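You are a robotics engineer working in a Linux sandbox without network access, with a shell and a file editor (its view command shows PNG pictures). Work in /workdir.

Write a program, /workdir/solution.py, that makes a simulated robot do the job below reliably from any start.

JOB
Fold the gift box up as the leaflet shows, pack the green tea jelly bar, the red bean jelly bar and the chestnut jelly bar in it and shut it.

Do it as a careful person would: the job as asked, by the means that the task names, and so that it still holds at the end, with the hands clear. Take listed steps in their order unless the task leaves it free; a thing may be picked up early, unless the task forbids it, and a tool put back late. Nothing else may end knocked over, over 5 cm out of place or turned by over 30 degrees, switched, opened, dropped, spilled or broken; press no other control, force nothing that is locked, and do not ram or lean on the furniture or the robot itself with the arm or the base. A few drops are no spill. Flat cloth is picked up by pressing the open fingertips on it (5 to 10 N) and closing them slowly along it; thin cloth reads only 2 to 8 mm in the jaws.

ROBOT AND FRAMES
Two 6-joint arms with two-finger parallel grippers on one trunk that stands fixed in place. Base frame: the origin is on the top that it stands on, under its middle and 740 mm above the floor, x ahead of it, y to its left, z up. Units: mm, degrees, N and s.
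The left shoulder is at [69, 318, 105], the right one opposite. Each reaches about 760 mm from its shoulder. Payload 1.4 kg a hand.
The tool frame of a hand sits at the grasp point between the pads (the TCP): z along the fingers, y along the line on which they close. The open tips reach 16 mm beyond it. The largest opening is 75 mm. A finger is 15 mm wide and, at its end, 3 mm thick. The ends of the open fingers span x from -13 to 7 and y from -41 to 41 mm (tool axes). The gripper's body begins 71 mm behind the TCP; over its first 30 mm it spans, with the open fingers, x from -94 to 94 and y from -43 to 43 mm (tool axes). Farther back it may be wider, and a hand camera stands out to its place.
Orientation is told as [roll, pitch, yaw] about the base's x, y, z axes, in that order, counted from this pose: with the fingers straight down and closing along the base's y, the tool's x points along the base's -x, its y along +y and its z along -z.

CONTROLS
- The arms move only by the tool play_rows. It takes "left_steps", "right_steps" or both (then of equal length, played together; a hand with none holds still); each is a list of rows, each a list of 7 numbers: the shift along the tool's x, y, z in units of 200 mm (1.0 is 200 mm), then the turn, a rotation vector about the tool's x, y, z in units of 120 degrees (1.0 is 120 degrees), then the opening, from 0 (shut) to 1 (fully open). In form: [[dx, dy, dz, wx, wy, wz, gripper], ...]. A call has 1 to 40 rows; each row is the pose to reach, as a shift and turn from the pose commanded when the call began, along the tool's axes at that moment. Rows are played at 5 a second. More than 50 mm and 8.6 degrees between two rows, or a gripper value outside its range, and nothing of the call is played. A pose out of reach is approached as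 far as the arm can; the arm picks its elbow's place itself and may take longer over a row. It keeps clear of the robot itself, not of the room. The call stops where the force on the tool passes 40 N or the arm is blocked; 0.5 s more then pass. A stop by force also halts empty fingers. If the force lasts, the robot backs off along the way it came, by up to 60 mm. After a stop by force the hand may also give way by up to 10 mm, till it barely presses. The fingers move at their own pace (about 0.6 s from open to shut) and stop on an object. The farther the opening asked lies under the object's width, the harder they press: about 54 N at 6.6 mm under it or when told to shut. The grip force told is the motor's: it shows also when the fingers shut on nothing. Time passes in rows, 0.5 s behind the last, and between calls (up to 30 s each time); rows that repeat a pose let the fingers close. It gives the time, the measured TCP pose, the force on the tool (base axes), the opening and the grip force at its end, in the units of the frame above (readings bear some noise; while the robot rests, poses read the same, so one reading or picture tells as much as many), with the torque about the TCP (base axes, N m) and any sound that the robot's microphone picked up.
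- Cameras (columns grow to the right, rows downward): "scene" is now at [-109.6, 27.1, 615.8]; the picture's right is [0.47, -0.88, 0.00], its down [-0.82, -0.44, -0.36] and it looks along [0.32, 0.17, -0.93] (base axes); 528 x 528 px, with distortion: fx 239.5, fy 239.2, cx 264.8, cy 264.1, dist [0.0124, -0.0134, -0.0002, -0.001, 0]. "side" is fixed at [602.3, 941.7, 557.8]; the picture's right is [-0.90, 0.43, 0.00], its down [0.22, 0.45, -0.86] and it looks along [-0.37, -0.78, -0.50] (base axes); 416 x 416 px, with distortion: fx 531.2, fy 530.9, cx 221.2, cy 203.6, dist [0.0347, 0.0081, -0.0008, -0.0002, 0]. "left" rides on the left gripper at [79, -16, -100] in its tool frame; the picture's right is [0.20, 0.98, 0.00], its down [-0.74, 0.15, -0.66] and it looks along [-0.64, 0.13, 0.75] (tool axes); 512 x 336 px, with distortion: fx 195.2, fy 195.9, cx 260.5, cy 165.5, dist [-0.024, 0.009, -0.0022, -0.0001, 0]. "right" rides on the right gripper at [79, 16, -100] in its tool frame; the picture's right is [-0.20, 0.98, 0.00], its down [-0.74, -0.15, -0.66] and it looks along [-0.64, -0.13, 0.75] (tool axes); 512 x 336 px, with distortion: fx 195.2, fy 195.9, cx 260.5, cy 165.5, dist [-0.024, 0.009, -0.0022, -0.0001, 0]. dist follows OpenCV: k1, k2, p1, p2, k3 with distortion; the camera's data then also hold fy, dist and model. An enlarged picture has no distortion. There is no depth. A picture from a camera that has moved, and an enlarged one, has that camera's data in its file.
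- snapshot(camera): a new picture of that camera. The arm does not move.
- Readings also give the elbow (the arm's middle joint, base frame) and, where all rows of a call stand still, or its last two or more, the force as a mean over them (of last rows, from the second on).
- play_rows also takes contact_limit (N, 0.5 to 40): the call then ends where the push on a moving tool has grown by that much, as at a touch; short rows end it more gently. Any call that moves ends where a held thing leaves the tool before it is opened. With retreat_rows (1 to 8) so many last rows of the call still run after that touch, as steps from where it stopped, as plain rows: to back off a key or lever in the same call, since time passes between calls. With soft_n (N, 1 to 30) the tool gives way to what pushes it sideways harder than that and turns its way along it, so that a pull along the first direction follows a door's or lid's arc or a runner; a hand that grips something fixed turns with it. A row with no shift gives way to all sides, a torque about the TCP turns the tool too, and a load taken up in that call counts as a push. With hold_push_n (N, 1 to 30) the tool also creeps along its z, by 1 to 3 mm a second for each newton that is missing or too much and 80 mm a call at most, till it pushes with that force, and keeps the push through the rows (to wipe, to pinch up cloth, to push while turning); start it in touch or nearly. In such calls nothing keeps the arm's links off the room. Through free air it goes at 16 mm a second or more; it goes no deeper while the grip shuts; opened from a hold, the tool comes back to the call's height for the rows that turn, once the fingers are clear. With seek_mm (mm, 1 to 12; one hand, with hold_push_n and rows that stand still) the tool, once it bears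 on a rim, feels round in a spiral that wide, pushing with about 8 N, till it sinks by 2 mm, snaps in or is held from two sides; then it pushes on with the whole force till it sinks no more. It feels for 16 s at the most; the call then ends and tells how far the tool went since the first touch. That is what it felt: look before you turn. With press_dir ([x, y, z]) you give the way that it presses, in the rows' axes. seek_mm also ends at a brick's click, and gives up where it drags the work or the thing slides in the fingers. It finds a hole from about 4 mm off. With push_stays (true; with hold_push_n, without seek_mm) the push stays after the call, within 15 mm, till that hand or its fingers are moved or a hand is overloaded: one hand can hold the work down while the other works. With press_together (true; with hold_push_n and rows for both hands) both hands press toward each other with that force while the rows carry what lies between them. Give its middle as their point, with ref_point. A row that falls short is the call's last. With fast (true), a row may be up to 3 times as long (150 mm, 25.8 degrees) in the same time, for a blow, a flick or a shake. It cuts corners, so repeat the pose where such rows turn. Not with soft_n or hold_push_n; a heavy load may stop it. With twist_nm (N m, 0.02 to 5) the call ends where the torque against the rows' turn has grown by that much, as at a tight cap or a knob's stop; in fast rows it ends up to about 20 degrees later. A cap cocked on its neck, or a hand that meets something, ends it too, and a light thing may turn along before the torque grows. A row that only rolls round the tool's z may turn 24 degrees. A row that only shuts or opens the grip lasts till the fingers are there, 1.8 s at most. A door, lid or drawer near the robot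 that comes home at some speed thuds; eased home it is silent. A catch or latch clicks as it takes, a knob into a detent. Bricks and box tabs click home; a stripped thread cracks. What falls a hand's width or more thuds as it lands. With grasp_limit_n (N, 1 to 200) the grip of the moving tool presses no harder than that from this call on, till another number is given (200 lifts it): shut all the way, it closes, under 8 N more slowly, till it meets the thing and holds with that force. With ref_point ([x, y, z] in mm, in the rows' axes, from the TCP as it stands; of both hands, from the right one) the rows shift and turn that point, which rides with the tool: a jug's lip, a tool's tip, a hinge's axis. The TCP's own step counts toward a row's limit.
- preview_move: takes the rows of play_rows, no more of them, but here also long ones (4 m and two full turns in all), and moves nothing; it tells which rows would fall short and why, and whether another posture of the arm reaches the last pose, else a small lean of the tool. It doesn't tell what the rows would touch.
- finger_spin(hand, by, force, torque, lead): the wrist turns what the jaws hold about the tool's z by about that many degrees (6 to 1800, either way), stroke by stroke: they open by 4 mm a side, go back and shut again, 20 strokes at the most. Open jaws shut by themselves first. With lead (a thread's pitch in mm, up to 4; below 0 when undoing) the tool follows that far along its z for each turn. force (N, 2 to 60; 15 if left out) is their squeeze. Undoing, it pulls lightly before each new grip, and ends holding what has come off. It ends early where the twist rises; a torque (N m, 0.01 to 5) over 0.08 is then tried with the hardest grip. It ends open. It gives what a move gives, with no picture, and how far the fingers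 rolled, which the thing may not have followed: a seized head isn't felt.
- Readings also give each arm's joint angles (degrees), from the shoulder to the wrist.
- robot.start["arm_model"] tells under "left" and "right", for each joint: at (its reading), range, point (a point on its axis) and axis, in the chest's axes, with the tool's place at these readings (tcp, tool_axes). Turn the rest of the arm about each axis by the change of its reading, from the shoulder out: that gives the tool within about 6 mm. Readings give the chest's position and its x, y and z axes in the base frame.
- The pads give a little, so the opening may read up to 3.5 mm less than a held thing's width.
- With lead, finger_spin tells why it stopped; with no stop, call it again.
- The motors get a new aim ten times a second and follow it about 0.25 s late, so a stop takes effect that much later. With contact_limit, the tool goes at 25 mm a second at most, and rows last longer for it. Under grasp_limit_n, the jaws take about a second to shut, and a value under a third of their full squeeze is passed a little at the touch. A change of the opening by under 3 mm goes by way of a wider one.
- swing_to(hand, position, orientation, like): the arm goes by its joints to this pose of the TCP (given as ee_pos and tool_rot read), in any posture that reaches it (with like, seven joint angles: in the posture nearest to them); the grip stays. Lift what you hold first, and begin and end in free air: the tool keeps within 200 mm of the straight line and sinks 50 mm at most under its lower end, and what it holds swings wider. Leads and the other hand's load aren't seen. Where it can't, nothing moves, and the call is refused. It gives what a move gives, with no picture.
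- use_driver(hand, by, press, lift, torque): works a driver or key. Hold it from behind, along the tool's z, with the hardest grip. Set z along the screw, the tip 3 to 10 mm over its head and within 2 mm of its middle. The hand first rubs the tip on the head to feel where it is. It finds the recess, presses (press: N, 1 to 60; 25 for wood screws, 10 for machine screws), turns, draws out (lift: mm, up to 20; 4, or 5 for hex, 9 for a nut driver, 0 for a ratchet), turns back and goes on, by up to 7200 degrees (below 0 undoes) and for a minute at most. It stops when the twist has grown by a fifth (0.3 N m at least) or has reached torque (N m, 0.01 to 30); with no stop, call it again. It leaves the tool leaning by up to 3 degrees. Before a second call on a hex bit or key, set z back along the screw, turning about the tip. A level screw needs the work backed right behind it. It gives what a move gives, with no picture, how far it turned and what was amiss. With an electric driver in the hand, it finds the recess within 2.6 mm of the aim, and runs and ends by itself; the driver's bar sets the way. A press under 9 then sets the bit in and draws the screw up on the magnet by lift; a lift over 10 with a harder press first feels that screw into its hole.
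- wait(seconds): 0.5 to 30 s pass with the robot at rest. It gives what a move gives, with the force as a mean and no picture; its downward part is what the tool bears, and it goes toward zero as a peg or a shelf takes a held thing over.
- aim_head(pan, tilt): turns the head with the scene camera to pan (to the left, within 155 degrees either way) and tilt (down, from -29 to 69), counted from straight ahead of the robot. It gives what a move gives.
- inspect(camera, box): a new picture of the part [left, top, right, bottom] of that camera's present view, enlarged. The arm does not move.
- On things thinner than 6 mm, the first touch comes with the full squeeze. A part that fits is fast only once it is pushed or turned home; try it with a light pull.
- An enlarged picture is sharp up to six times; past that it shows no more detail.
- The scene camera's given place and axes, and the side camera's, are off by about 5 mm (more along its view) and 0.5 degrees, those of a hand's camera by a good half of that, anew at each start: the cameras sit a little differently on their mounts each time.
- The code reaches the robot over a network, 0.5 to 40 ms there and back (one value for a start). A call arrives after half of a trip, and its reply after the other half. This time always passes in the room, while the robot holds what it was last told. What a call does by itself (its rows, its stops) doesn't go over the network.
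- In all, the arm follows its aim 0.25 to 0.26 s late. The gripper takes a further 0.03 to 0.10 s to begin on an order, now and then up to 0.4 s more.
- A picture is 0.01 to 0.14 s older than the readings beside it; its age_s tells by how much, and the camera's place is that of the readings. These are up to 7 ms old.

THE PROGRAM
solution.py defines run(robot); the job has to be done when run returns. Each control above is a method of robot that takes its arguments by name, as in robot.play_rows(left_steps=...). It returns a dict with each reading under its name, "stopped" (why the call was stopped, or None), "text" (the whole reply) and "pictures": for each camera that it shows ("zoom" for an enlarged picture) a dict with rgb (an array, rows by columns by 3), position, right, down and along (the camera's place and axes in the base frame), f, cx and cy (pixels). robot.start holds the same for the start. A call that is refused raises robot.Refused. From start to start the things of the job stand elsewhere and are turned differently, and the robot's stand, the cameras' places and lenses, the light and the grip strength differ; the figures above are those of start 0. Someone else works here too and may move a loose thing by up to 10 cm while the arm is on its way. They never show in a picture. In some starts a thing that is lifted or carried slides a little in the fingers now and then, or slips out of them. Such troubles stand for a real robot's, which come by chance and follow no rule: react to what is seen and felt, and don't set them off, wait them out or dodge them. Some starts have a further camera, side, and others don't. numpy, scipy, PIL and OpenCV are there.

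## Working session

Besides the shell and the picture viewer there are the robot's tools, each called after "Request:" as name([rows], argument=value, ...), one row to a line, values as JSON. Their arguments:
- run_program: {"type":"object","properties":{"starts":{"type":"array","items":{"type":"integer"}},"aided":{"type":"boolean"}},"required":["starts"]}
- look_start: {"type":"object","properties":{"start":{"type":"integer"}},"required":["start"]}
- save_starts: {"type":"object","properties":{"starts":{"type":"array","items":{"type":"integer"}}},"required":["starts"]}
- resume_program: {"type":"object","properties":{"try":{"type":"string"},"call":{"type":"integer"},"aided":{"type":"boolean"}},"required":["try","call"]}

Start 0 reads:
clock: 0.0
left_ee_pos: [189.7, 630.3, 111.1]
left_tool_rot: [1.2, -0.4, 0.2]
left_force: [-0.5, -0.5, -0.2]
left_moment: [0.04, -0.01, 0.0]
left_gripper_width: 74.9
left_grip_force: 0.1
left_joint angles: [-62.2, 21.3, 0.0, 82.3, 75.1, 90.3, -62.0]
left_elbow: [113.9, 403.0, 351.1]
right_ee_pos: [398.9, -296.1, 119.2]
right_tool_rot: [0.3, 1.5, -0.3]
right_force: [0.0, 0.0, 0.1]
right_moment: [-0.07, 0.01, 0.02]
right_gripper_width: 74.9
right_grip_force: 0.0
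right_joint angles: [0.4, 26.4, 0.0, 73.5, 81.6, 89.6, 0.7]
right_elbow: [198.1, -299.1, 341.2]
chest position: [-0.0, -0.1, 104.9]
chest axes: [[1.0, 0.0, 0.0], [0.0, 1.0, 0.0], [0.0, 0.0, 1.0]]
head pan, tilt: [28.3, 68.8]
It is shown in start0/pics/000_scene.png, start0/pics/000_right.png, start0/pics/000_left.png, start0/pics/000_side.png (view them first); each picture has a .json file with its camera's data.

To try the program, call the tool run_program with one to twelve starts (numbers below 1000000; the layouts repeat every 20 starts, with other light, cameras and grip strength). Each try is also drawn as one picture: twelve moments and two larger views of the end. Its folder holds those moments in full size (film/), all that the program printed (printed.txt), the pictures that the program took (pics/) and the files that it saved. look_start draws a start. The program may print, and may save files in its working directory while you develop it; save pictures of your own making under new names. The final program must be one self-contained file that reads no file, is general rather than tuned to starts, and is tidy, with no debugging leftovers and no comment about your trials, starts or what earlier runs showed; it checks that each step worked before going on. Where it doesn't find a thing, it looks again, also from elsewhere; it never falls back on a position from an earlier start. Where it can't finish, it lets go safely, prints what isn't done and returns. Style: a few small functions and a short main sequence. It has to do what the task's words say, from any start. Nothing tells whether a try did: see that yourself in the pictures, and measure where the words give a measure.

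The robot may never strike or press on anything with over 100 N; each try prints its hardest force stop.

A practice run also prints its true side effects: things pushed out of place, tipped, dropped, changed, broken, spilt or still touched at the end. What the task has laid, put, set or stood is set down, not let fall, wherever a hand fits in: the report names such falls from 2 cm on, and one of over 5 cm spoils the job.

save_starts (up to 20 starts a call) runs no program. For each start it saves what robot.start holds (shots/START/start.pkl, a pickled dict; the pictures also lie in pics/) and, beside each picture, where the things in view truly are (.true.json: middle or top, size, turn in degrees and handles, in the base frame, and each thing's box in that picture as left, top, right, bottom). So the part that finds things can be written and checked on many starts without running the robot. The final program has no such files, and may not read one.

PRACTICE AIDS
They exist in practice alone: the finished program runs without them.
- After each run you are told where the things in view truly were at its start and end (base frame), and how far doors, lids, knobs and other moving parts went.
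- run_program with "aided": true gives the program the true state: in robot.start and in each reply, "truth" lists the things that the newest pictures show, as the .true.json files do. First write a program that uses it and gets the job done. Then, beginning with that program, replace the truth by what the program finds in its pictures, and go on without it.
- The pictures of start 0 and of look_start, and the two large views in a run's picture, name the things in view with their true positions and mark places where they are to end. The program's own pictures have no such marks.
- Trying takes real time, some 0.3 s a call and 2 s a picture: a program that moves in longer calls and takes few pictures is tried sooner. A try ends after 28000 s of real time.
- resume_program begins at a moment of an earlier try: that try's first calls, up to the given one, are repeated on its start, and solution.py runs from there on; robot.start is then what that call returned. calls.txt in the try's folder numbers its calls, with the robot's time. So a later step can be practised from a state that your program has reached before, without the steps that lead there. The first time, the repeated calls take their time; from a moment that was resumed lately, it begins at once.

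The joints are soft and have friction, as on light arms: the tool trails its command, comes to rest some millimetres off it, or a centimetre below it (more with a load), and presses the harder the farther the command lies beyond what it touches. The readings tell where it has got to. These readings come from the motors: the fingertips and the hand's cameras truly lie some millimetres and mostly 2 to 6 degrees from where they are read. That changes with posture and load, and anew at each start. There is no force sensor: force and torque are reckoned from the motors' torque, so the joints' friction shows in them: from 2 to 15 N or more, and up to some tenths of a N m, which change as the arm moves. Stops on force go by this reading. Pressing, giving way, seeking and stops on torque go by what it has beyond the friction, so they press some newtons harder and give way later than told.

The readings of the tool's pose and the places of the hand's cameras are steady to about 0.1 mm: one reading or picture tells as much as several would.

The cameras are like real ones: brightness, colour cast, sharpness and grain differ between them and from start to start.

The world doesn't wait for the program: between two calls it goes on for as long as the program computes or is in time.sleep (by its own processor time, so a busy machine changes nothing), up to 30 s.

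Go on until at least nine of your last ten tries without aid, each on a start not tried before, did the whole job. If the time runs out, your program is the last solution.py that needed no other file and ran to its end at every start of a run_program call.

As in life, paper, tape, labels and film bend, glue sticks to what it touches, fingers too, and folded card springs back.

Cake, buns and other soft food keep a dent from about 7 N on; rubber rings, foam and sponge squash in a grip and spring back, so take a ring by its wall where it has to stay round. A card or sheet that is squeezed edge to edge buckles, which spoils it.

```bash
cd /workdir && ls -laR . | head -60 && for f in start0/pics/*.json; do echo $f; cat $f; echo; done; nproc; free -g
```

```text
.:
total 16
drwxr-xr-x  4 agent agent 4096 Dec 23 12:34 .
drwxr-xr-x 22 root  root  4096 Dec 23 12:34 ..
drwxr-xr-x  2 agent agent 4096 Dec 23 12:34 pics
drwxr-xr-x  3 agent agent 4096 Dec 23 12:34 start0

./pics:
total 8
drwxr-xr-x 2 agent agent 4096 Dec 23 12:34 .
drwxr-xr-x 4 agent agent 4096 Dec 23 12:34 ..

./start0:
total 12
drwxr-xr-x 3 agent agent 4096 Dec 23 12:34 .
drwxr-xr-x 4 agent agent 4096 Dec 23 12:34 ..
drwxr-xr-x 2 agent agent 4096 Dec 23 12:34 pics

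./start0/pics:
total 1172
drwxr-xr-x 2 agent agent   4096 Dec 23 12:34 .
drwxr-xr-x 3 agent agent   4096 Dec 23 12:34 ..
-rw-r--r-- 1 agent agent    273 Jan  1  1970 000_left.json
-rw-r--r-- 1 agent agent 234046 Jan  1  1970 000_left.png
-rw-r--r-- 1 agent agent    275 Jan  1  1970 000_right.json
-rw-r--r-- 1 agent agent 239254 Jan  1  1970 000_right.png
-rw-r--r-- 1 agent agent    272 Jan  1  1970 000_scene.json
-rw-r--r-- 1 agent agent 413233 Jan  1  1970 000_scene.png
-rw-r--r-- 1 agent agent    274 Jan  1  1970 000_side.json
-rw-r--r-- 1 agent agent 280433 Jan  1  1970 000_side.png
start0/pics/000_left.json
{"position": [111.3, 611.8, 209.6], "right": [-0.2051, 0.9785, 0.0201], "down": [0.7349, 0.1404, 0.6634], "along": [0.6464, 0.1508, -0.7479], "f": 195.2, "cx": 260.5, "cy": 165.5, "fy": 195.9, "dist": [-0.024, 0.009, -0.0022, -0.0001, 0], "model": "radial", "age_s": 0.032}
start0/pics/000_right.json
{"position": [323.1, -279.4, 221.9], "right": [0.2091, 0.9779, 0.0003], "down": [0.7553, -0.1618, 0.6351], "along": [0.6211, -0.1326, -0.7724], "f": 195.2, "cx": 260.5, "cy": 165.5, "fy": 195.9, "dist": [-0.024, 0.009, -0.0022, -0.0001, 0], "model": "radial", "age_s": 0.031}
start0/pics/000_scene.json
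{"position": [-109.6, 27.1, 615.8], "right": [0.4735, -0.8808, 0.0], "down": [-0.8209, -0.4414, -0.3624], "along": [0.3192, 0.1716, -0.932], "f": 239.5, "cx": 264.8, "cy": 264.1, "fy": 239.2, "dist": [0.0124, -0.0134, -0.0002, -0.001, 0], "model": "radial", "age_s": 0.04}
start0/pics/000_side.json
{"position": [602.3, 941.7, 557.8], "right": [-0.9009, 0.4339, 0.0], "down": [0.2187, 0.4541, -0.8637], "along": [-0.3748, -0.7781, -0.5041], "f": 531.2, "cx": 221.2, "cy": 203.6, "fy": 530.9, "dist": [0.0347, 0.0081, -0.0008, -0.0002, 0], "model": "radial", "age_s": 0.045}
2
               total        used        free      shared  buff/cache   available
Mem:               3           0           3           0           0           3
Swap:              0           0           0
```

View /workdir/start0/pics/000_scene.png

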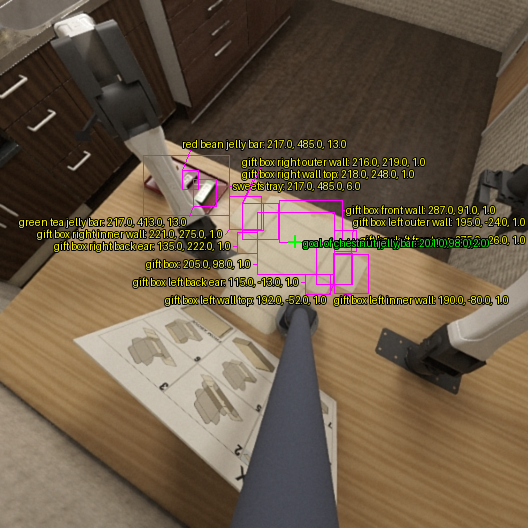

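View /workdir/start0/pics/000_right.png

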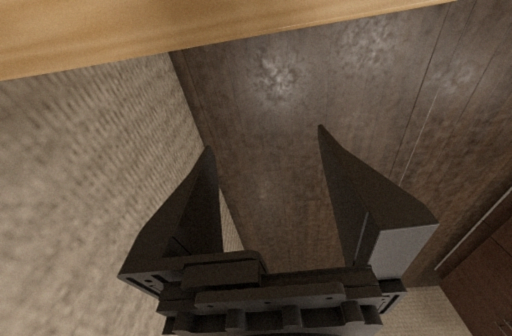

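View /workdir/start0/pics/000_left.png

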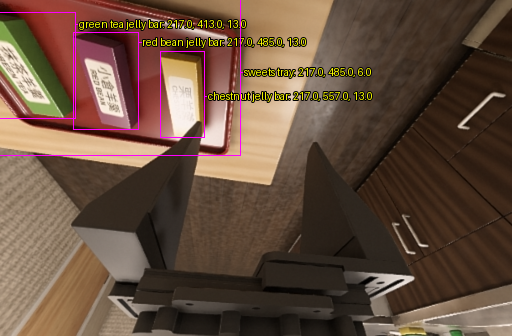

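View /workdir/start0/pics/000_side.png

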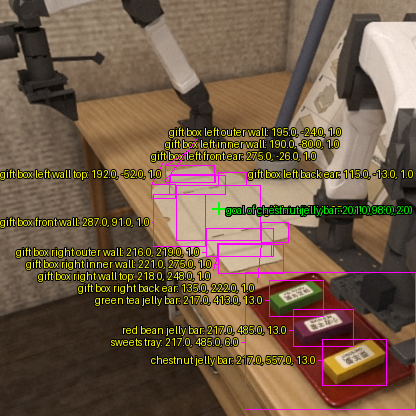

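Request:
save_starts(starts=[0,1,2,3,4,5,6,7,8,9,10,11,12,13,14,15,16,17,18,19])

```text
shots/0: start.pkl, pics/000_scene.true.json, pics/000_right.true.json, pics/000_left.true.json, pics/000_side.true.json
shots/1: start.pkl, pics/000_scene.true.json, pics/000_right.true.json, pics/000_left.true.json, pics/000_side.true.json
shots/2: start.pkl, pics/000_scene.true.json, pics/000_right.true.json, pics/000_left.true.json, pics/000_side.true.json
shots/3: start.pkl, pics/000_scene.true.json, pics/000_right.true.json, pics/000_left.true.json, pics/000_side.true.json
shots/4: start.pkl, pics/000_scene.true.json, pics/000_right.true.json, pics/000_left.true.json, pics/000_side.true.json
shots/5: start.pkl, pics/000_scene.true.json, pics/000_right.true.json, pics/000_left.true.json, pics/000_side.true.json
shots/6: start.pkl, pics/000_scene.true.json, pics/000_right.true.json, pics/000_left.true.json, pics/000_side.true.json
shots/7: start.pkl, pics/000_scene.true.json, pics/000_right.true.json, pics/000_left.true.json, pics/000_side.true.json
shots/8: start.pkl, pics/000_scene.true.json, pics/000_right.true.json, pics/000_left.true.json, pics/000_side.true.json
shots/9: start.pkl, pics/000_scene.true.json, pics/000_right.true.json, pics/000_left.true.json, pics/000_side.true.json
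shots/10: start.pkl, pics/000_scene.true.json, pics/000_right.true.json, pics/000_left.true.json, pics/000_side.true.json
shots/11: start.pkl, pics/000_scene.true.json, pics/000_right.true.json, pics/000_left.true.json, pics/000_side.true.json
shots/12: start.pkl, pics/000_scene.true.json, pics/000_right.true.json, pics/000_left.true.json, pics/000_side.true.json
shots/13: start.pkl, pics/000_scene.true.json, pics/000_right.true.json, pics/000_left.true.json, pics/000_side.true.json
shots/14: start.pkl, pics/000_scene.true.json, pics/000_right.true.json, pics/000_left.true.json, pics/000_side.true.json
shots/15: start.pkl, pics/000_scene.true.json, pics/000_right.true.json, pics/000_left.true.json, pics/000_side.true.json
shots/16: start.pkl, pics/000_scene.true.json, pics/000_right.true.json, pics/000_left.true.json, pics/000_side.true.json
shots/17: start.pkl, pics/000_scene.true.json, pics/000_right.true.json, pics/000_left.true.json, pics/000_side.true.json
shots/18: start.pkl, pics/000_scene.true.json, pics/000_right.true.json, pics/000_left.true.json, pics/000_side.true.json
shots/19: start.pkl, pics/000_scene.true.json, pics/000_right.true.json, pics/000_left.true.json, pics/000_side.true.json
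```

```bash
cd /workdir && ls -R shots/0; cat shots/0/pics/000_scene.true.json; echo; python3 -c "
import pickle,pprint
d=pickle.load(open('shots/0/start.pkl','rb'))
for k,v in d.items():
    if k=='pictures':
        for c,p in v.items(): print(c,{a:(b.shape if a=='rgb' else b) for a,b in p.items()})
    else: print(k, ':', pprint.pformat(v,width=160))
"; python3 -V; pip list 2>/dev/null | head -50
```

```text
shots/0:
pics
start.pkl

shots/0/pics:
000_left.json
000_left.png
000_left.true.json
000_right.json
000_right.png
000_right.true.json
000_scene.json
000_scene.png
000_scene.true.json
000_side.json
000_side.png
000_side.true.json
{"time_s": 0.0, "things": [{"name": "gift box", "centre": [205.0, 98.0, 1.0], "size": [191.0, 112.0, 2.0], "yaw": 85.0, "tilt": 0, "foot_top_z": [0.0, 2.0], "box": [257, 212, 334, 274]}, {"name": "green tea jelly bar", "centre": [217.0, 413.0, 13.0], "size": [82.0, 30.0, 18.0], "yaw": 3.0, "tilt": 0, "foot_top_z": [4.0, 22.0], "box": [193, 179, 216, 206]}, {"name": "gift box inside", "top": [201.0, 98.0, 2.0], "size": [152.0, 86.0], "yaw": 85.0}, {"name": "red bean jelly bar", "centre": [217.0, 485.0, 13.0], "size": [82.0, 30.0, 18.0], "yaw": -4.0, "tilt": 0, "foot_top_z": [4.0, 22.0], "box": [182, 170, 198, 189]}, {"name": "chestnut jelly bar", "centre": [217.0, 557.0, 13.0], "size": [82.0, 30.0, 18.0], "yaw": 2.0, "tilt": 0, "foot_top_z": [4.0, 22.0]}, {"name": "sweets tray", "centre": [217.0, 485.0, 6.0], "size": [140.0, 240.0, 12.0], "yaw": 0.0, "tilt": 0, "foot_top_z": [0.0, 12.0], "box": [143, 155, 229, 215]}, {"name": "gift box left front ear", "centre": [275.0, -26.0, 1.0], "handles": [[270.0, -46.0, 1.0]], "moves": "turns", "axis": [-1.0, 0.09, 0.0], "pivot": [280.0, -2.0, 1.0], "now": -0.0, "shut_open": [90.0, 0.0], "box": [334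, 230, 356, 251]}, {"name": "gift box left inner wall", "centre": [190.0, -80.0, 1.0], "handles": [[189.0, -97.0, 1.0]], "moves": "turns", "axis": [-1.0, 0.09, 0.0], "pivot": [192.0, -54.0, 1.0], "now": 0.0, "shut_open": [90.0, 0.0], "box": [334, 254, 368, 293]}, {"name": "gift box left wall top", "centre": [192.0, -52.0, 1.0], "moves": "turns", "axis": [-1.0, 0.09, 0.0], "pivot": [193.0, -49.0, 1.0], "now": 0.0, "shut_open": [90.0, 0.0], "box": [333, 253, 352, 284]}, {"name": "gift box left outer wall", "centre": [195.0, -24.0, 1.0], "moves": "turns", "axis": [-1.0, 0.09, 0.0], "pivot": [197.0, 2.0, 1.0], "now": -0.0, "shut_open": [90.0, 0.0], "box": [316, 243, 351, 284]}, {"name": "gift box right inner wall", "centre": [221.0, 275.0, 1.0], "handles": [[222.0, 293.0, 1.0]], "moves": "turns", "axis": [1.0, -0.09, 0.0], "pivot": [218.0, 250.0, 1.0], "now": 0.0, "shut_open": [90.0, 0.0], "box": [229, 196, 261, 229]}, {"name": "gift box right wall top", "centre": [218.0, 248.0, 1.0], "moves": "turns", "axis": [1.0, -0.09, 0.0], "pivot": [218.0, 245.0, 1.0], "now": 0.0, "shut_open": [90.0, 0.0], "box": [242, 203, 263, 230]}, {"name": "gift box left back ear", "centre": [115.0, -13.0, 1.0], "handles": [[117.0, -32.0, 1.0]], "moves": "turns", "axis": [-1.0, 0.09, 0.0], "pivot": [115.0, 12.0, 1.0], "now": 0.0, "shut_open": [90.0, 0.0], "box": [305, 274, 330, 294]}, {"name": "gift box front wall", "centre": [287.0, 91.0, 1.0], "moves": "turns", "axis": [-0.09, -1.0, 0.0], "pivot": [261.0, 93.0, 1.0], "now": 0.0, "shut_open": [90.0, 0.0], "box": [279, 200, 342, 242]}, {"name": "gift box right outer wall", "centre": [216.0, 219.0, 1.0], "moves": "turns", "axis": [1.0, -0.09, 0.0], "pivot": [214.0, 193.0, 1.0], "now": 0.0, "shut_open": [90.0, 0.0], "box": [242, 203, 278, 239]}, {"name":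 "gift box right back ear", "centre": [135.0, 222.0, 1.0], "handles": [[141.0, 241.0, 1.0]], "moves": "turns", "axis": [1.0, -0.09, 0.0], "pivot": [131.0, 198.0, 1.0], "now": 0.0, "shut_open": [90.0, 0.0], "box": [237, 232, 257, 253]}]}
stopped : None
text : ('clock: 0.0\n'
 'left_ee_pos: [189.7, 630.3, 111.1]\n'
 'left_tool_rot: [1.2, -0.4, 0.2]\n'
 'left_force: [-0.5, -0.5, -0.2]\n'
 'left_moment: [0.04, -0.01, 0.0]\n'
 'left_gripper_width: 74.9\n'
 'left_grip_force: 0.1\n'
 'left_joint angles: [-62.2, 21.3, 0.0, 82.3, 75.1, 90.3, -62.0]\n'
 'left_elbow: [113.9, 403.0, 351.1]\n'
 'right_ee_pos: [398.9, -296.1, 119.2]\n'
 'right_tool_rot: [0.3, 1.5, -0.3]\n'
 'right_force: [0.0, 0.0, 0.1]\n'
 'right_moment: [-0.07, 0.01, 0.02]\n'
 'right_gripper_width: 74.9\n'
 'right_grip_force: 0.0\n'
 'right_joint angles: [0.4, 26.4, 0.0, 73.5, 81.6, 89.6, 0.7]\n'
 'right_elbow: [198.1, -299.1, 341.2]\n'
 'chest position: [-0.0, -0.1, 104.9]\n'
 'chest axes: [[1.0, 0.0, 0.0], [0.0, 1.0, 0.0], [0.0, 0.0, 1.0]]\n'
 'head pan, tilt: [28.3, 68.8]')
clock : 0.0
left_ee_pos : [189.7, 630.3, 111.1]
left_tool_rot : [1.2, -0.4, 0.2]
left_force : [-0.5, -0.5, -0.2]
left_moment : [0.04, -0.01, 0.0]
left_gripper_width : 74.9
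left_grip_force : 0.1
left_joint angles : [-62.2, 21.3, 0.0, 82.3, 75.1, 90.3, -62.0]
left_elbow : [113.9, 403.0, 351.1]
right_ee_pos : [398.9, -296.1, 119.2]
right_tool_rot : [0.3, 1.5, -0.3]
right_force : [0.0, 0.0, 0.1]
right_moment : [-0.07, 0.01, 0.02]
right_gripper_width : 74.9
right_grip_force : 0.0
right_joint angles : [0.4, 26.4, 0.0, 73.5, 81.6, 89.6, 0.7]
right_elbow : [198.1, -299.1, 341.2]
chest position : [-0.0, -0.1, 104.9]
chest axes : [[1.0, 0.0, 0.0], [0.0, 1.0, 0.0], [0.0, 0.0, 1.0]]
head pan, tilt : [28.3, 68.8]
scene {'position': array([-109.6,   27.1,  615.8]), 'right': array([ 0.4735, -0.8808,  0.    ]), 'down': array([-0.8209, -0.4414, -0.3624]), 'along': array([ 0.3192,  0.1716, -0.932 ]), 'f': 239.5, 'cx': 264.8, 'cy': 264.1, 'fy': 239.2, 'dist': array([ 0.0124, -0.0134, -0.0002, -0.001 ,  0.    ]), 'model': 'radial', 'age_s': 0.04, 'rgb': (528, 528, 3)}
right {'position': array([ 323.1, -279.4,  221.9]), 'right': array([2.091e-01, 9.779e-01, 3.000e-04]), 'down': array([ 0.7553, -0.1618,  0.6351]), 'along': array([ 0.6211, -0.1326, -0.7724]), 'f': 195.2, 'cx': 260.5, 'cy': 165.5, 'fy': 195.9, 'dist': array([-0.024 ,  0.009 , -0.0022, -0.0001,  0.    ]), 'model': 'radial', 'age_s': 0.031, 'rgb': (336, 512, 3)}
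left {'position': array([111.3, 611.8, 209.6]), 'right': array([-0.2051,  0.9785,  0.0201]), 'down': array([0.7349, 0.1404, 0.6634]), 'along': array([ 0.6464,  0.1508, -0.7479]), 'f': 195.2, 'cx': 260.5, 'cy': 165.5, 'fy': 195.9, 'dist': array([-0.024 ,  0.009 , -0.0022, -0.0001,  0.    ]), 'model': 'radial', 'age_s': 0.032, 'rgb': (336, 512, 3)}
side {'position': array([602.3, 941.7, 557.8]), 'right': array([-0.9009,  0.4339,  0.    ]), 'down': array([ 0.2187,  0.4541, -0.8637]), 'along': array([-0.3748, -0.7781, -0.5041]), 'f': 531.2, 'cx': 221.2, 'cy': 203.6, 'fy': 530.9, 'dist': array([ 0.0347,  0.0081, -0.0008, -0.0002,  0.    ]), 'model': 'radial', 'age_s': 0.045, 'rgb': (416, 416, 3)}
arm_model : {'left': {'at': [-62.18, 21.32, 0.0, 82.3, 75.12, 90.26, -62.03],
          'axis': [[0.0, 0.0, -1.0],
                   [-0.8845, 0.4666, 0.0],
                   [0.0, 0.0, 0.0],
                   [-0.8845, 0.4666, 0.0],
                   [-0.8845, 0.4666, 0.0],
                   [0.4665, 0.8842, 0.0221],
                   [-0.0063, -0.0216, 0.9997]],
          'point': [[60.0, 300.0, -40.9],
                    [69.4, 317.7, 0.0],
                    [69.4, 317.7, 0.0],
                    [114.1, 402.6, 246.0],
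                    [231.9, 625.7, 246.6],
                    [251.0, 662.1, 173.5],
                    [232.8, 627.9, 137.3]],
          'range': [[-148.0, 173.0], [-88.0, 118.0], [0.0, 0.0], [2.0, 175.0], [-88.0, 88.0], [2.0, 178.0], [-118.0, 118.0]],
          'slides': [False, False, False, False, False, False, False],
          'tcp': [189.6, 630.6, 6.1],
          'tool_axes': [[-1.0, -0.0027, -0.0064], [-0.0028, 0.9998, 0.0216], [0.0063, 0.0216, -0.9997]]},
 'right': {'at': [0.37, 26.43, 0.0, 73.51, 81.56, 89.64, 0.68],
           'axis': [[0.0, 0.0, 1.0],
                    [-0.0065, 1.0, 0.0],
                    [0.0, 0.0, 0.0],
                    [-0.0065, 1.0, 0.0],
                    [-0.0065, 1.0, 0.0],
                    [-0.9996, -0.0065, 0.0262],
                    [-0.0263, 0.0062, -0.9996]],
           'point': [[60.0, -300.0, -40.9],
                     [80.0, -299.8, 0.0],
                     [80.0, -299.8, 0.0],
                     [197.5, -299.1, 236.4],
                     [449.2, -297.4, 253.3],
                     [486.7, -297.2, 178.2],
                     [446.3, -297.3, 144.0]],
           'range': [[-148.0, 173.0], [-88.0, 118.0], [0.0, 0.0], [2.0, 175.0], [-88.0, 88.0], [2.0, 178.0], [-118.0, 118.0]],
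           'slides': [False, False, False, False, False, False, False],
           'tcp': [398.9, -296.2, 14.2],
           'tool_axes': [[-0.9996, 0.0054, 0.0263], [0.0056, 1.0, 0.006], [-0.0263, 0.0062, -0.9996]]}}
Python 3.13.15
```

```bash
cd /workdir && mkdir -p tmp && python3 -c "
import pickle,json,glob,numpy as np
from PIL import Image
ims=[]
for s in range(20):
    d=pickle.load(open(f'shots/{s}/start.pkl','rb'))
    T={}
    for f in glob.glob(f'shots/{s}/pics/*.true.json'):
        for t in json.load(open(f))['things']: T[t['name']]=t
    print(s, list(d['pictures']), d['left_ee_pos'], d['right_ee_pos'], d['head pan, tilt'], d['pictures']['scene']['position'])
    for n in T:
        if 'gift box ' not in n or 'inside' in n: print('    ',n,T[n].get('centre',T[n].get('top')),T[n].get('size'),T[n].get('yaw'))
    ims.append(d['pictures']['scene']['rgb'])
for k in range(0,20,10):
  Image.fromarray(np.vstack([np.hstack(ims[k+i:k+i+5]) for i in (0,5)])).resize((2000,800)).save(f'tmp/scenes{k}.png')
"; python3 -c "import cv2,scipy,numpy;print(cv2.__version__,scipy.__version__,numpy.__version__)"; python3 -c "import mujoco"; python3 -c "import matplotlib"
```

```text
0 ['scene', 'right', 'left', 'side'] [189.7, 630.3, 111.1] [398.9, -296.1, 119.2] [28.3, 68.8] [-109.6   27.1  615.8]
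     gift box [205.0, 98.0, 1.0] [191.0, 112.0, 2.0] 85.0
     green tea jelly bar [217.0, 413.0, 13.0] [82.0, 30.0, 18.0] 3.0
     gift box inside [201.0, 98.0, 2.0] [152.0, 86.0] 85.0
     red bean jelly bar [217.0, 485.0, 13.0] [82.0, 30.0, 18.0] -4.0
     chestnut jelly bar [217.0, 557.0, 13.0] [82.0, 30.0, 18.0] 2.0
     sweets tray [217.0, 485.0, 6.0] [140.0, 240.0, 12.0] 0.0
1 ['scene', 'right', 'left', 'side'] [396.3, 296.4, 111.4] [398.6, -296.1, 117.7] [40.7, 60.2] [-108.3   44.4  625.3]
     gift box [209.0, 67.0, 1.0] [191.0, 112.0, 2.0] 89.0
     green tea jelly bar [210.0, 605.0, 13.0] [82.0, 30.0, 18.0] -173.0
     gift box inside [205.0, 67.0, 2.0] [152.0, 86.0] 89.0
     red bean jelly bar [215.0, 534.0, 13.0] [82.0, 30.0, 18.0] -180.0
     chestnut jelly bar [220.0, 462.0, 13.0] [82.0, 30.0, 18.0] -174.0
     sweets tray [215.0, 534.0, 6.0] [140.0, 240.0, 12.0] -176.0
2 ['scene', 'right', 'left', 'side'] [397.2, 296.3, 112.4] [398.4, -296.1, 119.0] [31.1, 68.8] [-111.    29.5  615.8]
     gift box [185.0, 75.0, 1.0] [191.0, 112.0, 2.0] 112.0
     green tea jelly bar [184.0, 463.0, 13.0] [82.0, 30.0, 18.0] 69.0
     gift box inside [181.0, 73.0, 2.0] [152.0, 86.0] 112.0
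     red bean jelly bar [118.0, 493.0, 13.0] [82.0, 30.0, 18.0] 62.0
     chestnut jelly bar [53.0, 522.0, 13.0] [82.0, 30.0, 18.0] 68.0
     sweets tray [118.0, 493.0, 6.0] [140.0, 240.0, 12.0] 66.0
3 ['scene', 'right', 'left', 'side'] [397.4, 295.9, 113.7] [396.0, -295.6, 121.0] [41.8, 56.5] [-106.    48.3  629.9]
     gift box [183.0, 92.0, 1.0] [191.0, 112.0, 2.0] 86.0
     green tea jelly bar [146.0, 431.0, 13.0] [82.0, 30.0, 18.0] 15.0
     gift box inside [179.0, 92.0, 2.0] [152.0, 86.0] 86.0
     red bean jelly bar [130.0, 501.0, 13.0] [82.0, 30.0, 18.0] 8.0
     chestnut jelly bar [115.0, 571.0, 13.0] [82.0, 30.0, 18.0] 14.0
     sweets tray [130.0, 501.0, 6.0] [140.0, 240.0, 12.0] 12.0
4 ['scene', 'right', 'left', 'side'] [398.2, 296.4, 112.2] [398.5, -296.2, 118.9] [33.5, 59.6] [-102.5   38.   625.9]
     gift box [198.0, 107.0, 1.0] [191.0, 112.0, 2.0] 108.0
     green tea jelly bar [100.0, 551.0, 13.0] [82.0, 30.0, 18.0] -131.0
     gift box inside [194.0, 106.0, 2.0] [152.0, 86.0] 108.0
     red bean jelly bar [151.0, 501.0, 13.0] [82.0, 30.0, 18.0] -138.0
     chestnut jelly bar [203.0, 451.0, 13.0] [82.0, 30.0, 18.0] -132.0
     sweets tray [151.0, 501.0, 6.0] [140.0, 240.0, 12.0] -134.0
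5 ['scene', 'right', 'left', 'side'] [186.2, 628.2, 115.8] [398.2, -296.6, 119.2] [39.5, 58.5] [-105.8   44.7  627.3]
     gift box [185.0, 85.0, 1.0] [191.0, 112.0, 2.0] 86.0
     green tea jelly bar [242.0, 516.0, 13.0] [82.0, 30.0, 18.0] 176.0
     gift box inside [181.0, 86.0, 2.0] [152.0, 86.0] 86.0
     red bean jelly bar [233.0, 445.0, 13.0] [82.0, 30.0, 18.0] 169.0
     chestnut jelly bar [224.0, 374.0, 13.0] [82.0, 30.0, 18.0] 175.0
     sweets tray [233.0, 445.0, 6.0] [140.0, 240.0, 12.0] 173.0
     lotus root dish [70.0, 467.0, -245.0] [51.0, 51.0, 40.0] -48.0
6 ['scene', 'right', 'left', 'side'] [398.3, 296.4, 112.1] [398.1, -295.7, 119.2] [28.2, 56.0] [-95.6  34.5 630.4]
     gift box [186.0, 120.0, 1.0] [191.0, 112.0, 2.0] 73.0
     green tea jelly bar [230.0, 565.0, 13.0] [82.0, 30.0, 18.0] 155.0
     gift box inside [182.0, 121.0, 2.0] [152.0, 86.0] 73.0
     red bean jelly bar [196.0, 502.0, 13.0] [82.0, 30.0, 18.0] 148.0
     chestnut jelly bar [161.0, 439.0, 13.0] [82.0, 30.0, 18.0] 154.0
     sweets tray [196.0, 502.0, 6.0] [140.0, 240.0, 12.0] 152.0
7 ['scene', 'right', 'left', 'side'] [187.5, 631.0, 111.4] [398.3, -296.1, 119.3] [40.9, 59.4] [-107.8   45.2  626.1]
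     gift box [207.0, 104.0, 1.0] [191.0, 112.0, 2.0] 105.0
     green tea jelly bar [115.0, 468.0, 13.0] [82.0, 30.0, 18.0] -93.0
     gift box inside [203.0, 103.0, 2.0] [152.0, 86.0] 105.0
     red bean jelly bar [187.0, 460.0, 13.0] [82.0, 30.0, 18.0] -100.0
     chestnut jelly bar [259.0, 452.0, 13.0] [82.0, 30.0, 18.0] -94.0
     sweets tray [187.0, 460.0, 6.0] [140.0, 240.0, 12.0] -96.0
8 ['scene', 'right', 'left', 'side'] [396.9, 296.7, 122.6] [395.3, -297.2, 124.3] [36.7, 68.8] [-114.2   34.2  615.9]
     gift box [195.0, 65.0, 1.0] [191.0, 112.0, 2.0] 78.0
     green tea jelly bar [222.0, 370.0, 13.0] [82.0, 30.0, 18.0] 13.0
     gift box inside [191.0, 66.0, 2.0] [152.0, 86.0] 78.0
     red bean jelly bar [210.0, 441.0, 13.0] [82.0, 30.0, 18.0] 6.0
     chestnut jelly bar [198.0, 512.0, 13.0] [82.0, 30.0, 18.0] 12.0
     sweets tray [210.0, 441.0, 6.0] [140.0, 240.0, 12.0] 10.0
9 ['scene', 'right', 'left', 'side'] [397.3, 296.3, 130.8] [396.6, -296.3, 126.4] [42.8, 62.3] [-111.8   44.6  622.8]
     gift box [174.0, 103.0, 1.0] [191.0, 112.0, 2.0] 62.0
     green tea jelly bar [59.0, 466.0, 13.0] [82.0, 30.0, 18.0] -95.0
     gift box inside [170.0, 104.0, 2.0] [152.0, 86.0] 62.0
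     red bean jelly bar [130.0, 456.0, 13.0] [82.0, 30.0, 18.0] -102.0
     chestnut jelly bar [201.0, 446.0, 13.0] [82.0, 30.0, 18.0] -96.0
     sweets tray [130.0, 456.0, 6.0] [140.0, 240.0, 12.0] -98.0
10 ['scene', 'right', 'left', 'side'] [186.7, 630.2, 108.7] [399.1, -295.9, 116.8] [33.0, 63.3] [-106.    35.1  621.7]
     gift box [208.0, 73.0, 1.0] [191.0, 112.0, 2.0] 68.0
     green tea jelly bar [220.0, 541.0, 13.0] [82.0, 30.0, 18.0] -174.0
     gift box inside [205.0, 75.0, 2.0] [152.0, 86.0] 68.0
     red bean jelly bar [224.0, 469.0, 13.0] [82.0, 30.0, 18.0] 179.0
     chestnut jelly bar [228.0, 397.0, 13.0] [82.0, 30.0, 18.0] -175.0
     sweets tray [224.0, 469.0, 6.0] [140.0, 240.0, 12.0] -177.0
11 ['scene', 'right', 'left', 'side'] [399.7, 296.8, 101.5] [398.7, -295.7, 118.4] [34.1, 60.7] [-104.    37.9  624.6]
     gift box [201.0, 118.0, 1.0] [191.0, 112.0, 2.0] 109.0
     green tea jelly bar [83.0, 497.0, 13.0] [82.0, 30.0, 18.0] -103.0
     gift box inside [197.0, 116.0, 2.0] [152.0, 86.0] 109.0
     red bean jelly bar [153.0, 477.0, 13.0] [82.0, 30.0, 18.0] -110.0
     chestnut jelly bar [222.0, 458.0, 13.0] [82.0, 30.0, 18.0] -104.0
     sweets tray [153.0, 477.0, 6.0] [140.0, 240.0, 12.0] -106.0
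12 ['scene', 'right', 'left', 'side'] [398.3, 296.8, 114.4] [396.5, -296.1, 121.8] [30.4, 63.1] [-104.3   32.7  621.9]
     gift box [205.0, 58.0, 1.0] [191.0, 112.0, 2.0] 67.0
     green tea jelly bar [173.0, 409.0, 13.0] [82.0, 30.0, 18.0] -5.0
     gift box inside [202.0, 60.0, 2.0] [152.0, 86.0] 67.0
     red bean jelly bar [182.0, 480.0, 13.0] [82.0, 30.0, 18.0] -12.0
     chestnut jelly bar [192.0, 551.0, 13.0] [82.0, 30.0, 18.0] -6.0
     sweets tray [182.0, 480.0, 6.0] [140.0, 240.0, 12.0] -8.0
13 ['scene', 'right', 'left', 'side'] [187.4, 630.6, 111.3] [399.1, -296.5, 118.5] [39.6, 54.5] [-102.4   47.7  632.5]
     gift box [209.0, 112.0, 1.0] [191.0, 112.0, 2.0] 79.0
     green tea jelly bar [222.0, 386.0, 13.0] [82.0, 30.0, 18.0] 10.0
     gift box inside [205.0, 113.0, 2.0] [152.0, 86.0] 79.0
     red bean jelly bar [213.0, 457.0, 13.0] [82.0, 30.0, 18.0] 3.0
     chestnut jelly bar [203.0, 529.0, 13.0] [82.0, 30.0, 18.0] 9.0
     sweets tray [213.0, 457.0, 6.0] [140.0, 240.0, 12.0] 7.0
     lotus root dish [70.0, 467.0, -245.0] [51.0, 51.0, 40.0] -48.0
14 ['scene', 'right', 'left', 'side'] [397.2, 296.5, 112.4] [399.2, -296.4, 119.1] [36.5, 64.8] [-109.8   37.2  620. ]
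     gift box [190.0, 88.0, 1.0] [191.0, 112.0, 2.0] 64.0
     green tea jelly bar [184.0, 541.0, 13.0] [82.0, 30.0, 18.0] 121.0
     gift box inside [186.0, 90.0, 2.0] [152.0, 86.0] 64.0
     red bean jelly bar [121.0, 507.0, 13.0] [82.0, 30.0, 18.0] 114.0
     chestnut jelly bar [57.0, 474.0, 13.0] [82.0, 30.0, 18.0] 120.0
     sweets tray [121.0, 507.0, 6.0] [140.0, 240.0, 12.0] 118.0
15 ['scene', 'right', 'left', 'side'] [397.2, 296.8, 111.9] [398.9, -296.0, 119.0] [45.0, 57.8] [-109.7   50.3  628.2]
     gift box [191.0, 112.0, 1.0] [191.0, 112.0, 2.0] 107.0
     green tea jelly bar [71.0, 489.0, 13.0] [82.0, 30.0, 18.0] -77.0
     gift box inside [187.0, 111.0, 2.0] [152.0, 86.0] 107.0
     red bean jelly bar [141.0, 501.0, 13.0] [82.0, 30.0, 18.0] -84.0
     chestnut jelly bar [212.0, 513.0, 13.0] [82.0, 30.0, 18.0] -78.0
     sweets tray [141.0, 501.0, 6.0] [140.0, 240.0, 12.0] -80.0
16 ['scene', 'right', 'left', 'side'] [141.8, 560.2, 163.1] [397.4, -296.7, 126.1] [35.5, 52.4] [-97.4  44.6 635.1]
     gift box [207.0, 135.0, 1.0] [191.0, 112.0, 2.0] 80.0
     green tea jelly bar [205.0, 420.0, 13.0] [82.0, 30.0, 18.0] -7.0
     gift box inside [203.0, 136.0, 2.0] [152.0, 86.0] 80.0
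     red bean jelly bar [218.0, 491.0, 13.0] [82.0, 30.0, 18.0] -14.0
     chestnut jelly bar [230.0, 562.0, 13.0] [82.0, 30.0, 18.0] -8.0
     sweets tray [218.0, 491.0, 6.0] [140.0, 240.0, 12.0] -10.0
17 ['scene', 'right', 'left', 'side'] [190.1, 630.7, 110.4] [398.5, -296.5, 119.4] [31.6, 59.8] [-101.6   35.9  625.8]
     gift box [204.0, 113.0, 1.0] [191.0, 112.0, 2.0] 92.0
     green tea jelly bar [214.0, 406.0, 13.0] [82.0, 30.0, 18.0] 10.0
     gift box inside [200.0, 113.0, 2.0] [152.0, 86.0] 92.0
     red bean jelly bar [206.0, 477.0, 13.0] [82.0, 30.0, 18.0] 3.0
     chestnut jelly bar [198.0, 549.0, 13.0] [82.0, 30.0, 18.0] 9.0
     sweets tray [206.0, 477.0, 6.0] [140.0, 240.0, 12.0] 7.0
18 ['scene', 'right', 'left', 'side'] [398.2, 296.6, 112.1] [399.2, -296.0, 118.6] [36.4, 61.3] [-106.2   39.7  623.9]
     gift box [179.0, 59.0, 1.0] [191.0, 112.0, 2.0] 63.0
     green tea jelly bar [177.0, 435.0, 13.0] [82.0, 30.0, 18.0] 5.0
     gift box inside [175.0, 61.0, 2.0] [152.0, 86.0] 63.0
     red bean jelly bar [175.0, 507.0, 13.0] [82.0, 30.0, 18.0] -2.0
     chestnut jelly bar [172.0, 578.0, 13.0] [82.0, 30.0, 18.0] 4.0
     sweets tray [175.0, 507.0, 6.0] [140.0, 240.0, 12.0] 2.0
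19 ['scene', 'right', 'left', 'side'] [396.9, 296.5, 116.6] [397.7, -296.3, 123.1] [4.4, 68.8] [-103.     4.4  615.9]
     gift box [151.0, -131.0, 1.0] [191.0, 112.0, 2.0] 104.0
     green tea jelly bar [192.0, 168.0, 13.0] [82.0, 30.0, 18.0] 97.0
     gift box inside [147.0, -132.0, 2.0] [152.0, 86.0] 104.0
     red bean jelly bar [120.0, 162.0, 13.0] [82.0, 30.0, 18.0] 90.0
     chestnut jelly bar [49.0, 157.0, 13.0] [82.0, 30.0, 18.0] 96.0
     sweets tray [120.0, 162.0, 6.0] [140.0, 240.0, 12.0] 94.0
4.12.0 1.16.1 2.3.5Traceback (most recent call last):
  File "<string>", line 1, in <module>
    import matplotlib
ModuleNotFoundError: No module named 'matplotlib'
```

View /workdir/tmp/scenes0.png

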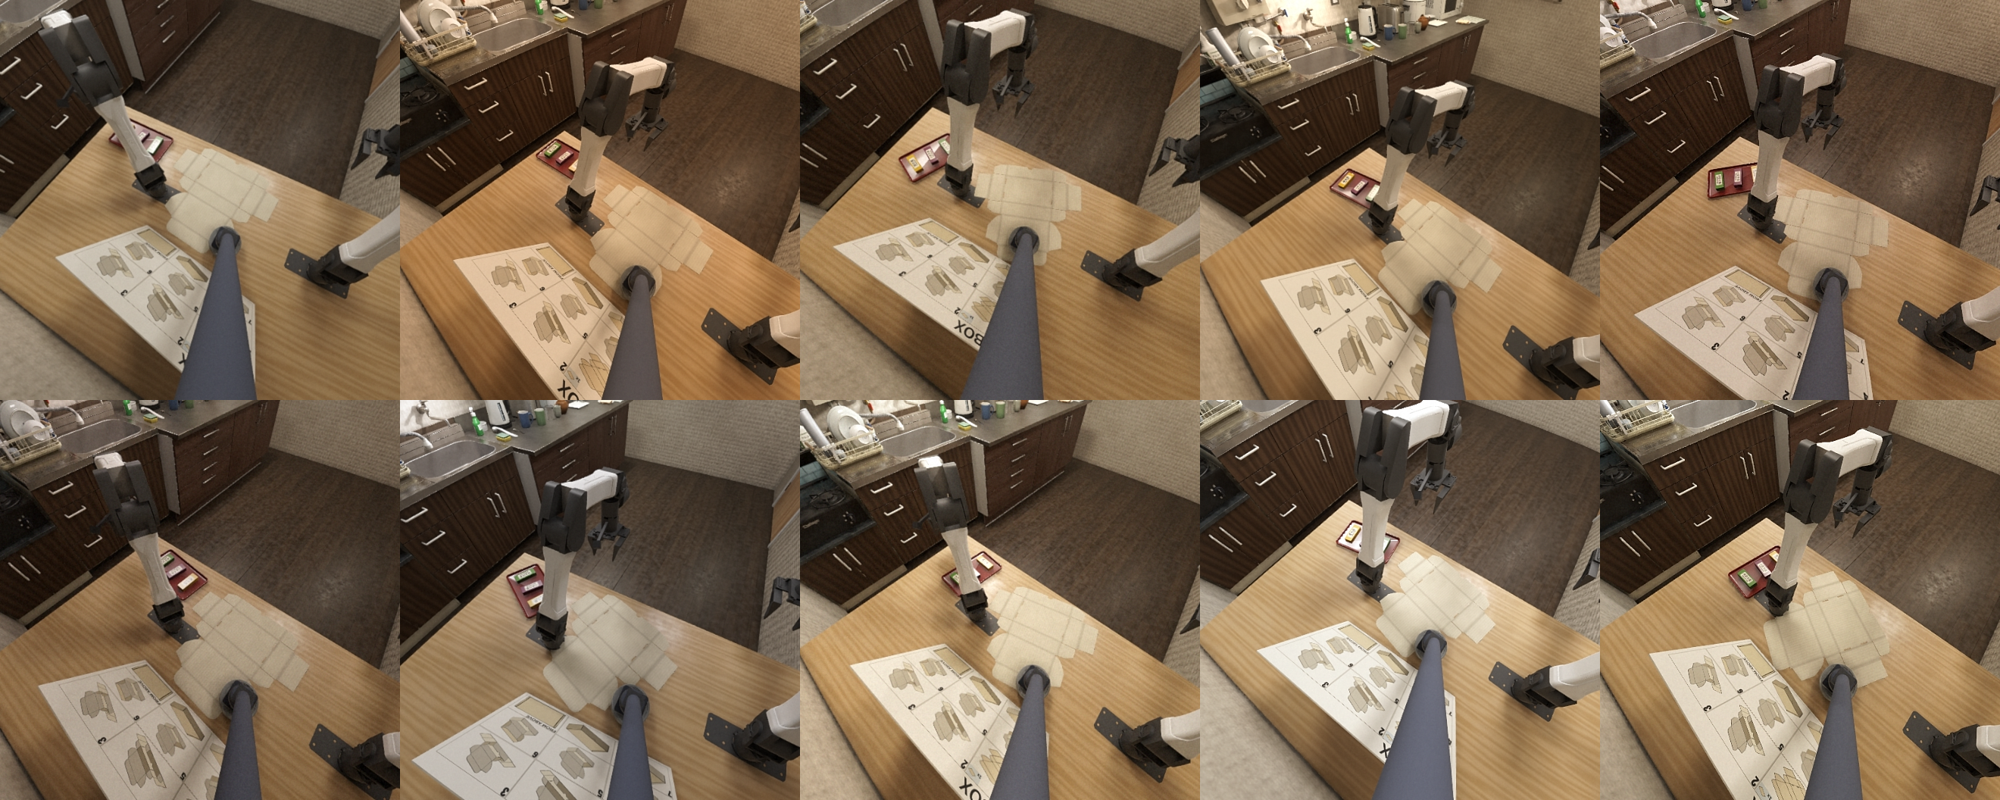

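View /workdir/tmp/scenes10.png

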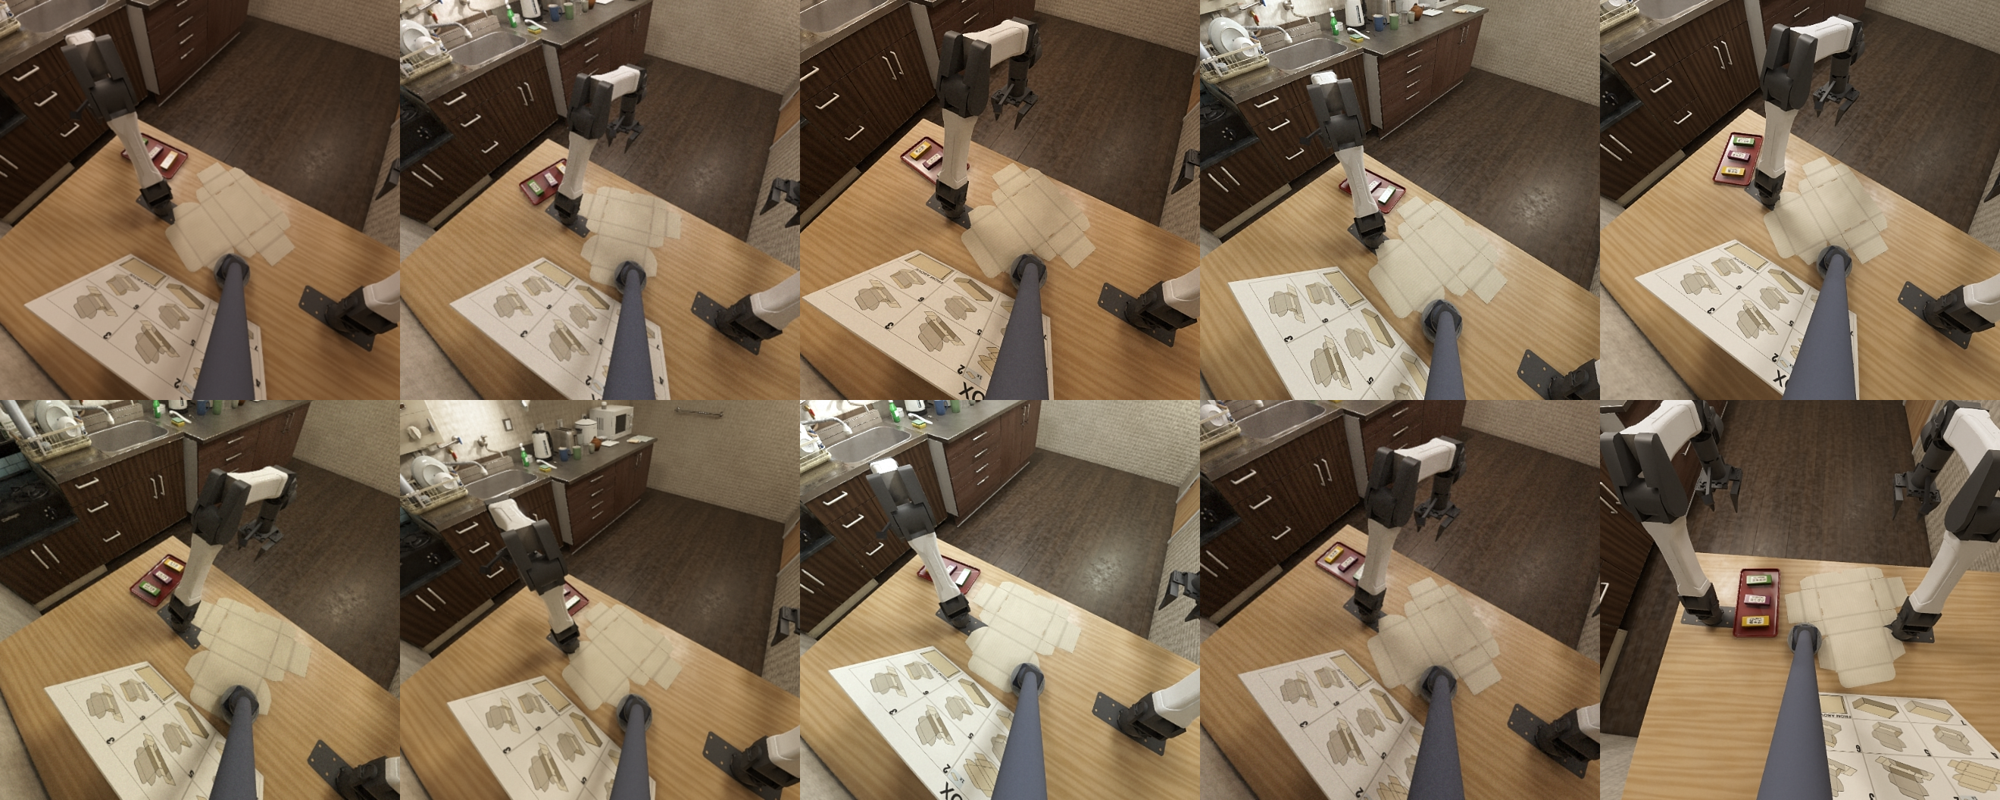

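```bash
cd /workdir && cat > solution.py <<'E'
import numpy as np, json
from PIL import Image
def run(robot):
    for t in robot.start["truth"]["things"] if isinstance(robot.start["truth"],dict) else robot.start["truth"]: print(t)
    r=robot.aim_head(pan=28,tilt=69)
    print(r.keys(), r['pictures'].keys())
    r=robot.inspect(camera="scene",box=[60,290,340,528])
    r=robot.inspect(camera="scene",box=[200,170,400,370])
    r=robot.inspect(camera="side",box=[280,0,416,200])
    r=robot.aim_head(pan=150,tilt=69)
    r=robot.snapshot(camera="scene")
    r=robot.aim_head(pan=-150,tilt=69)
    r=robot.snapshot(camera="scene")
    print(r['text'])
E
```

```text
(no output)
```

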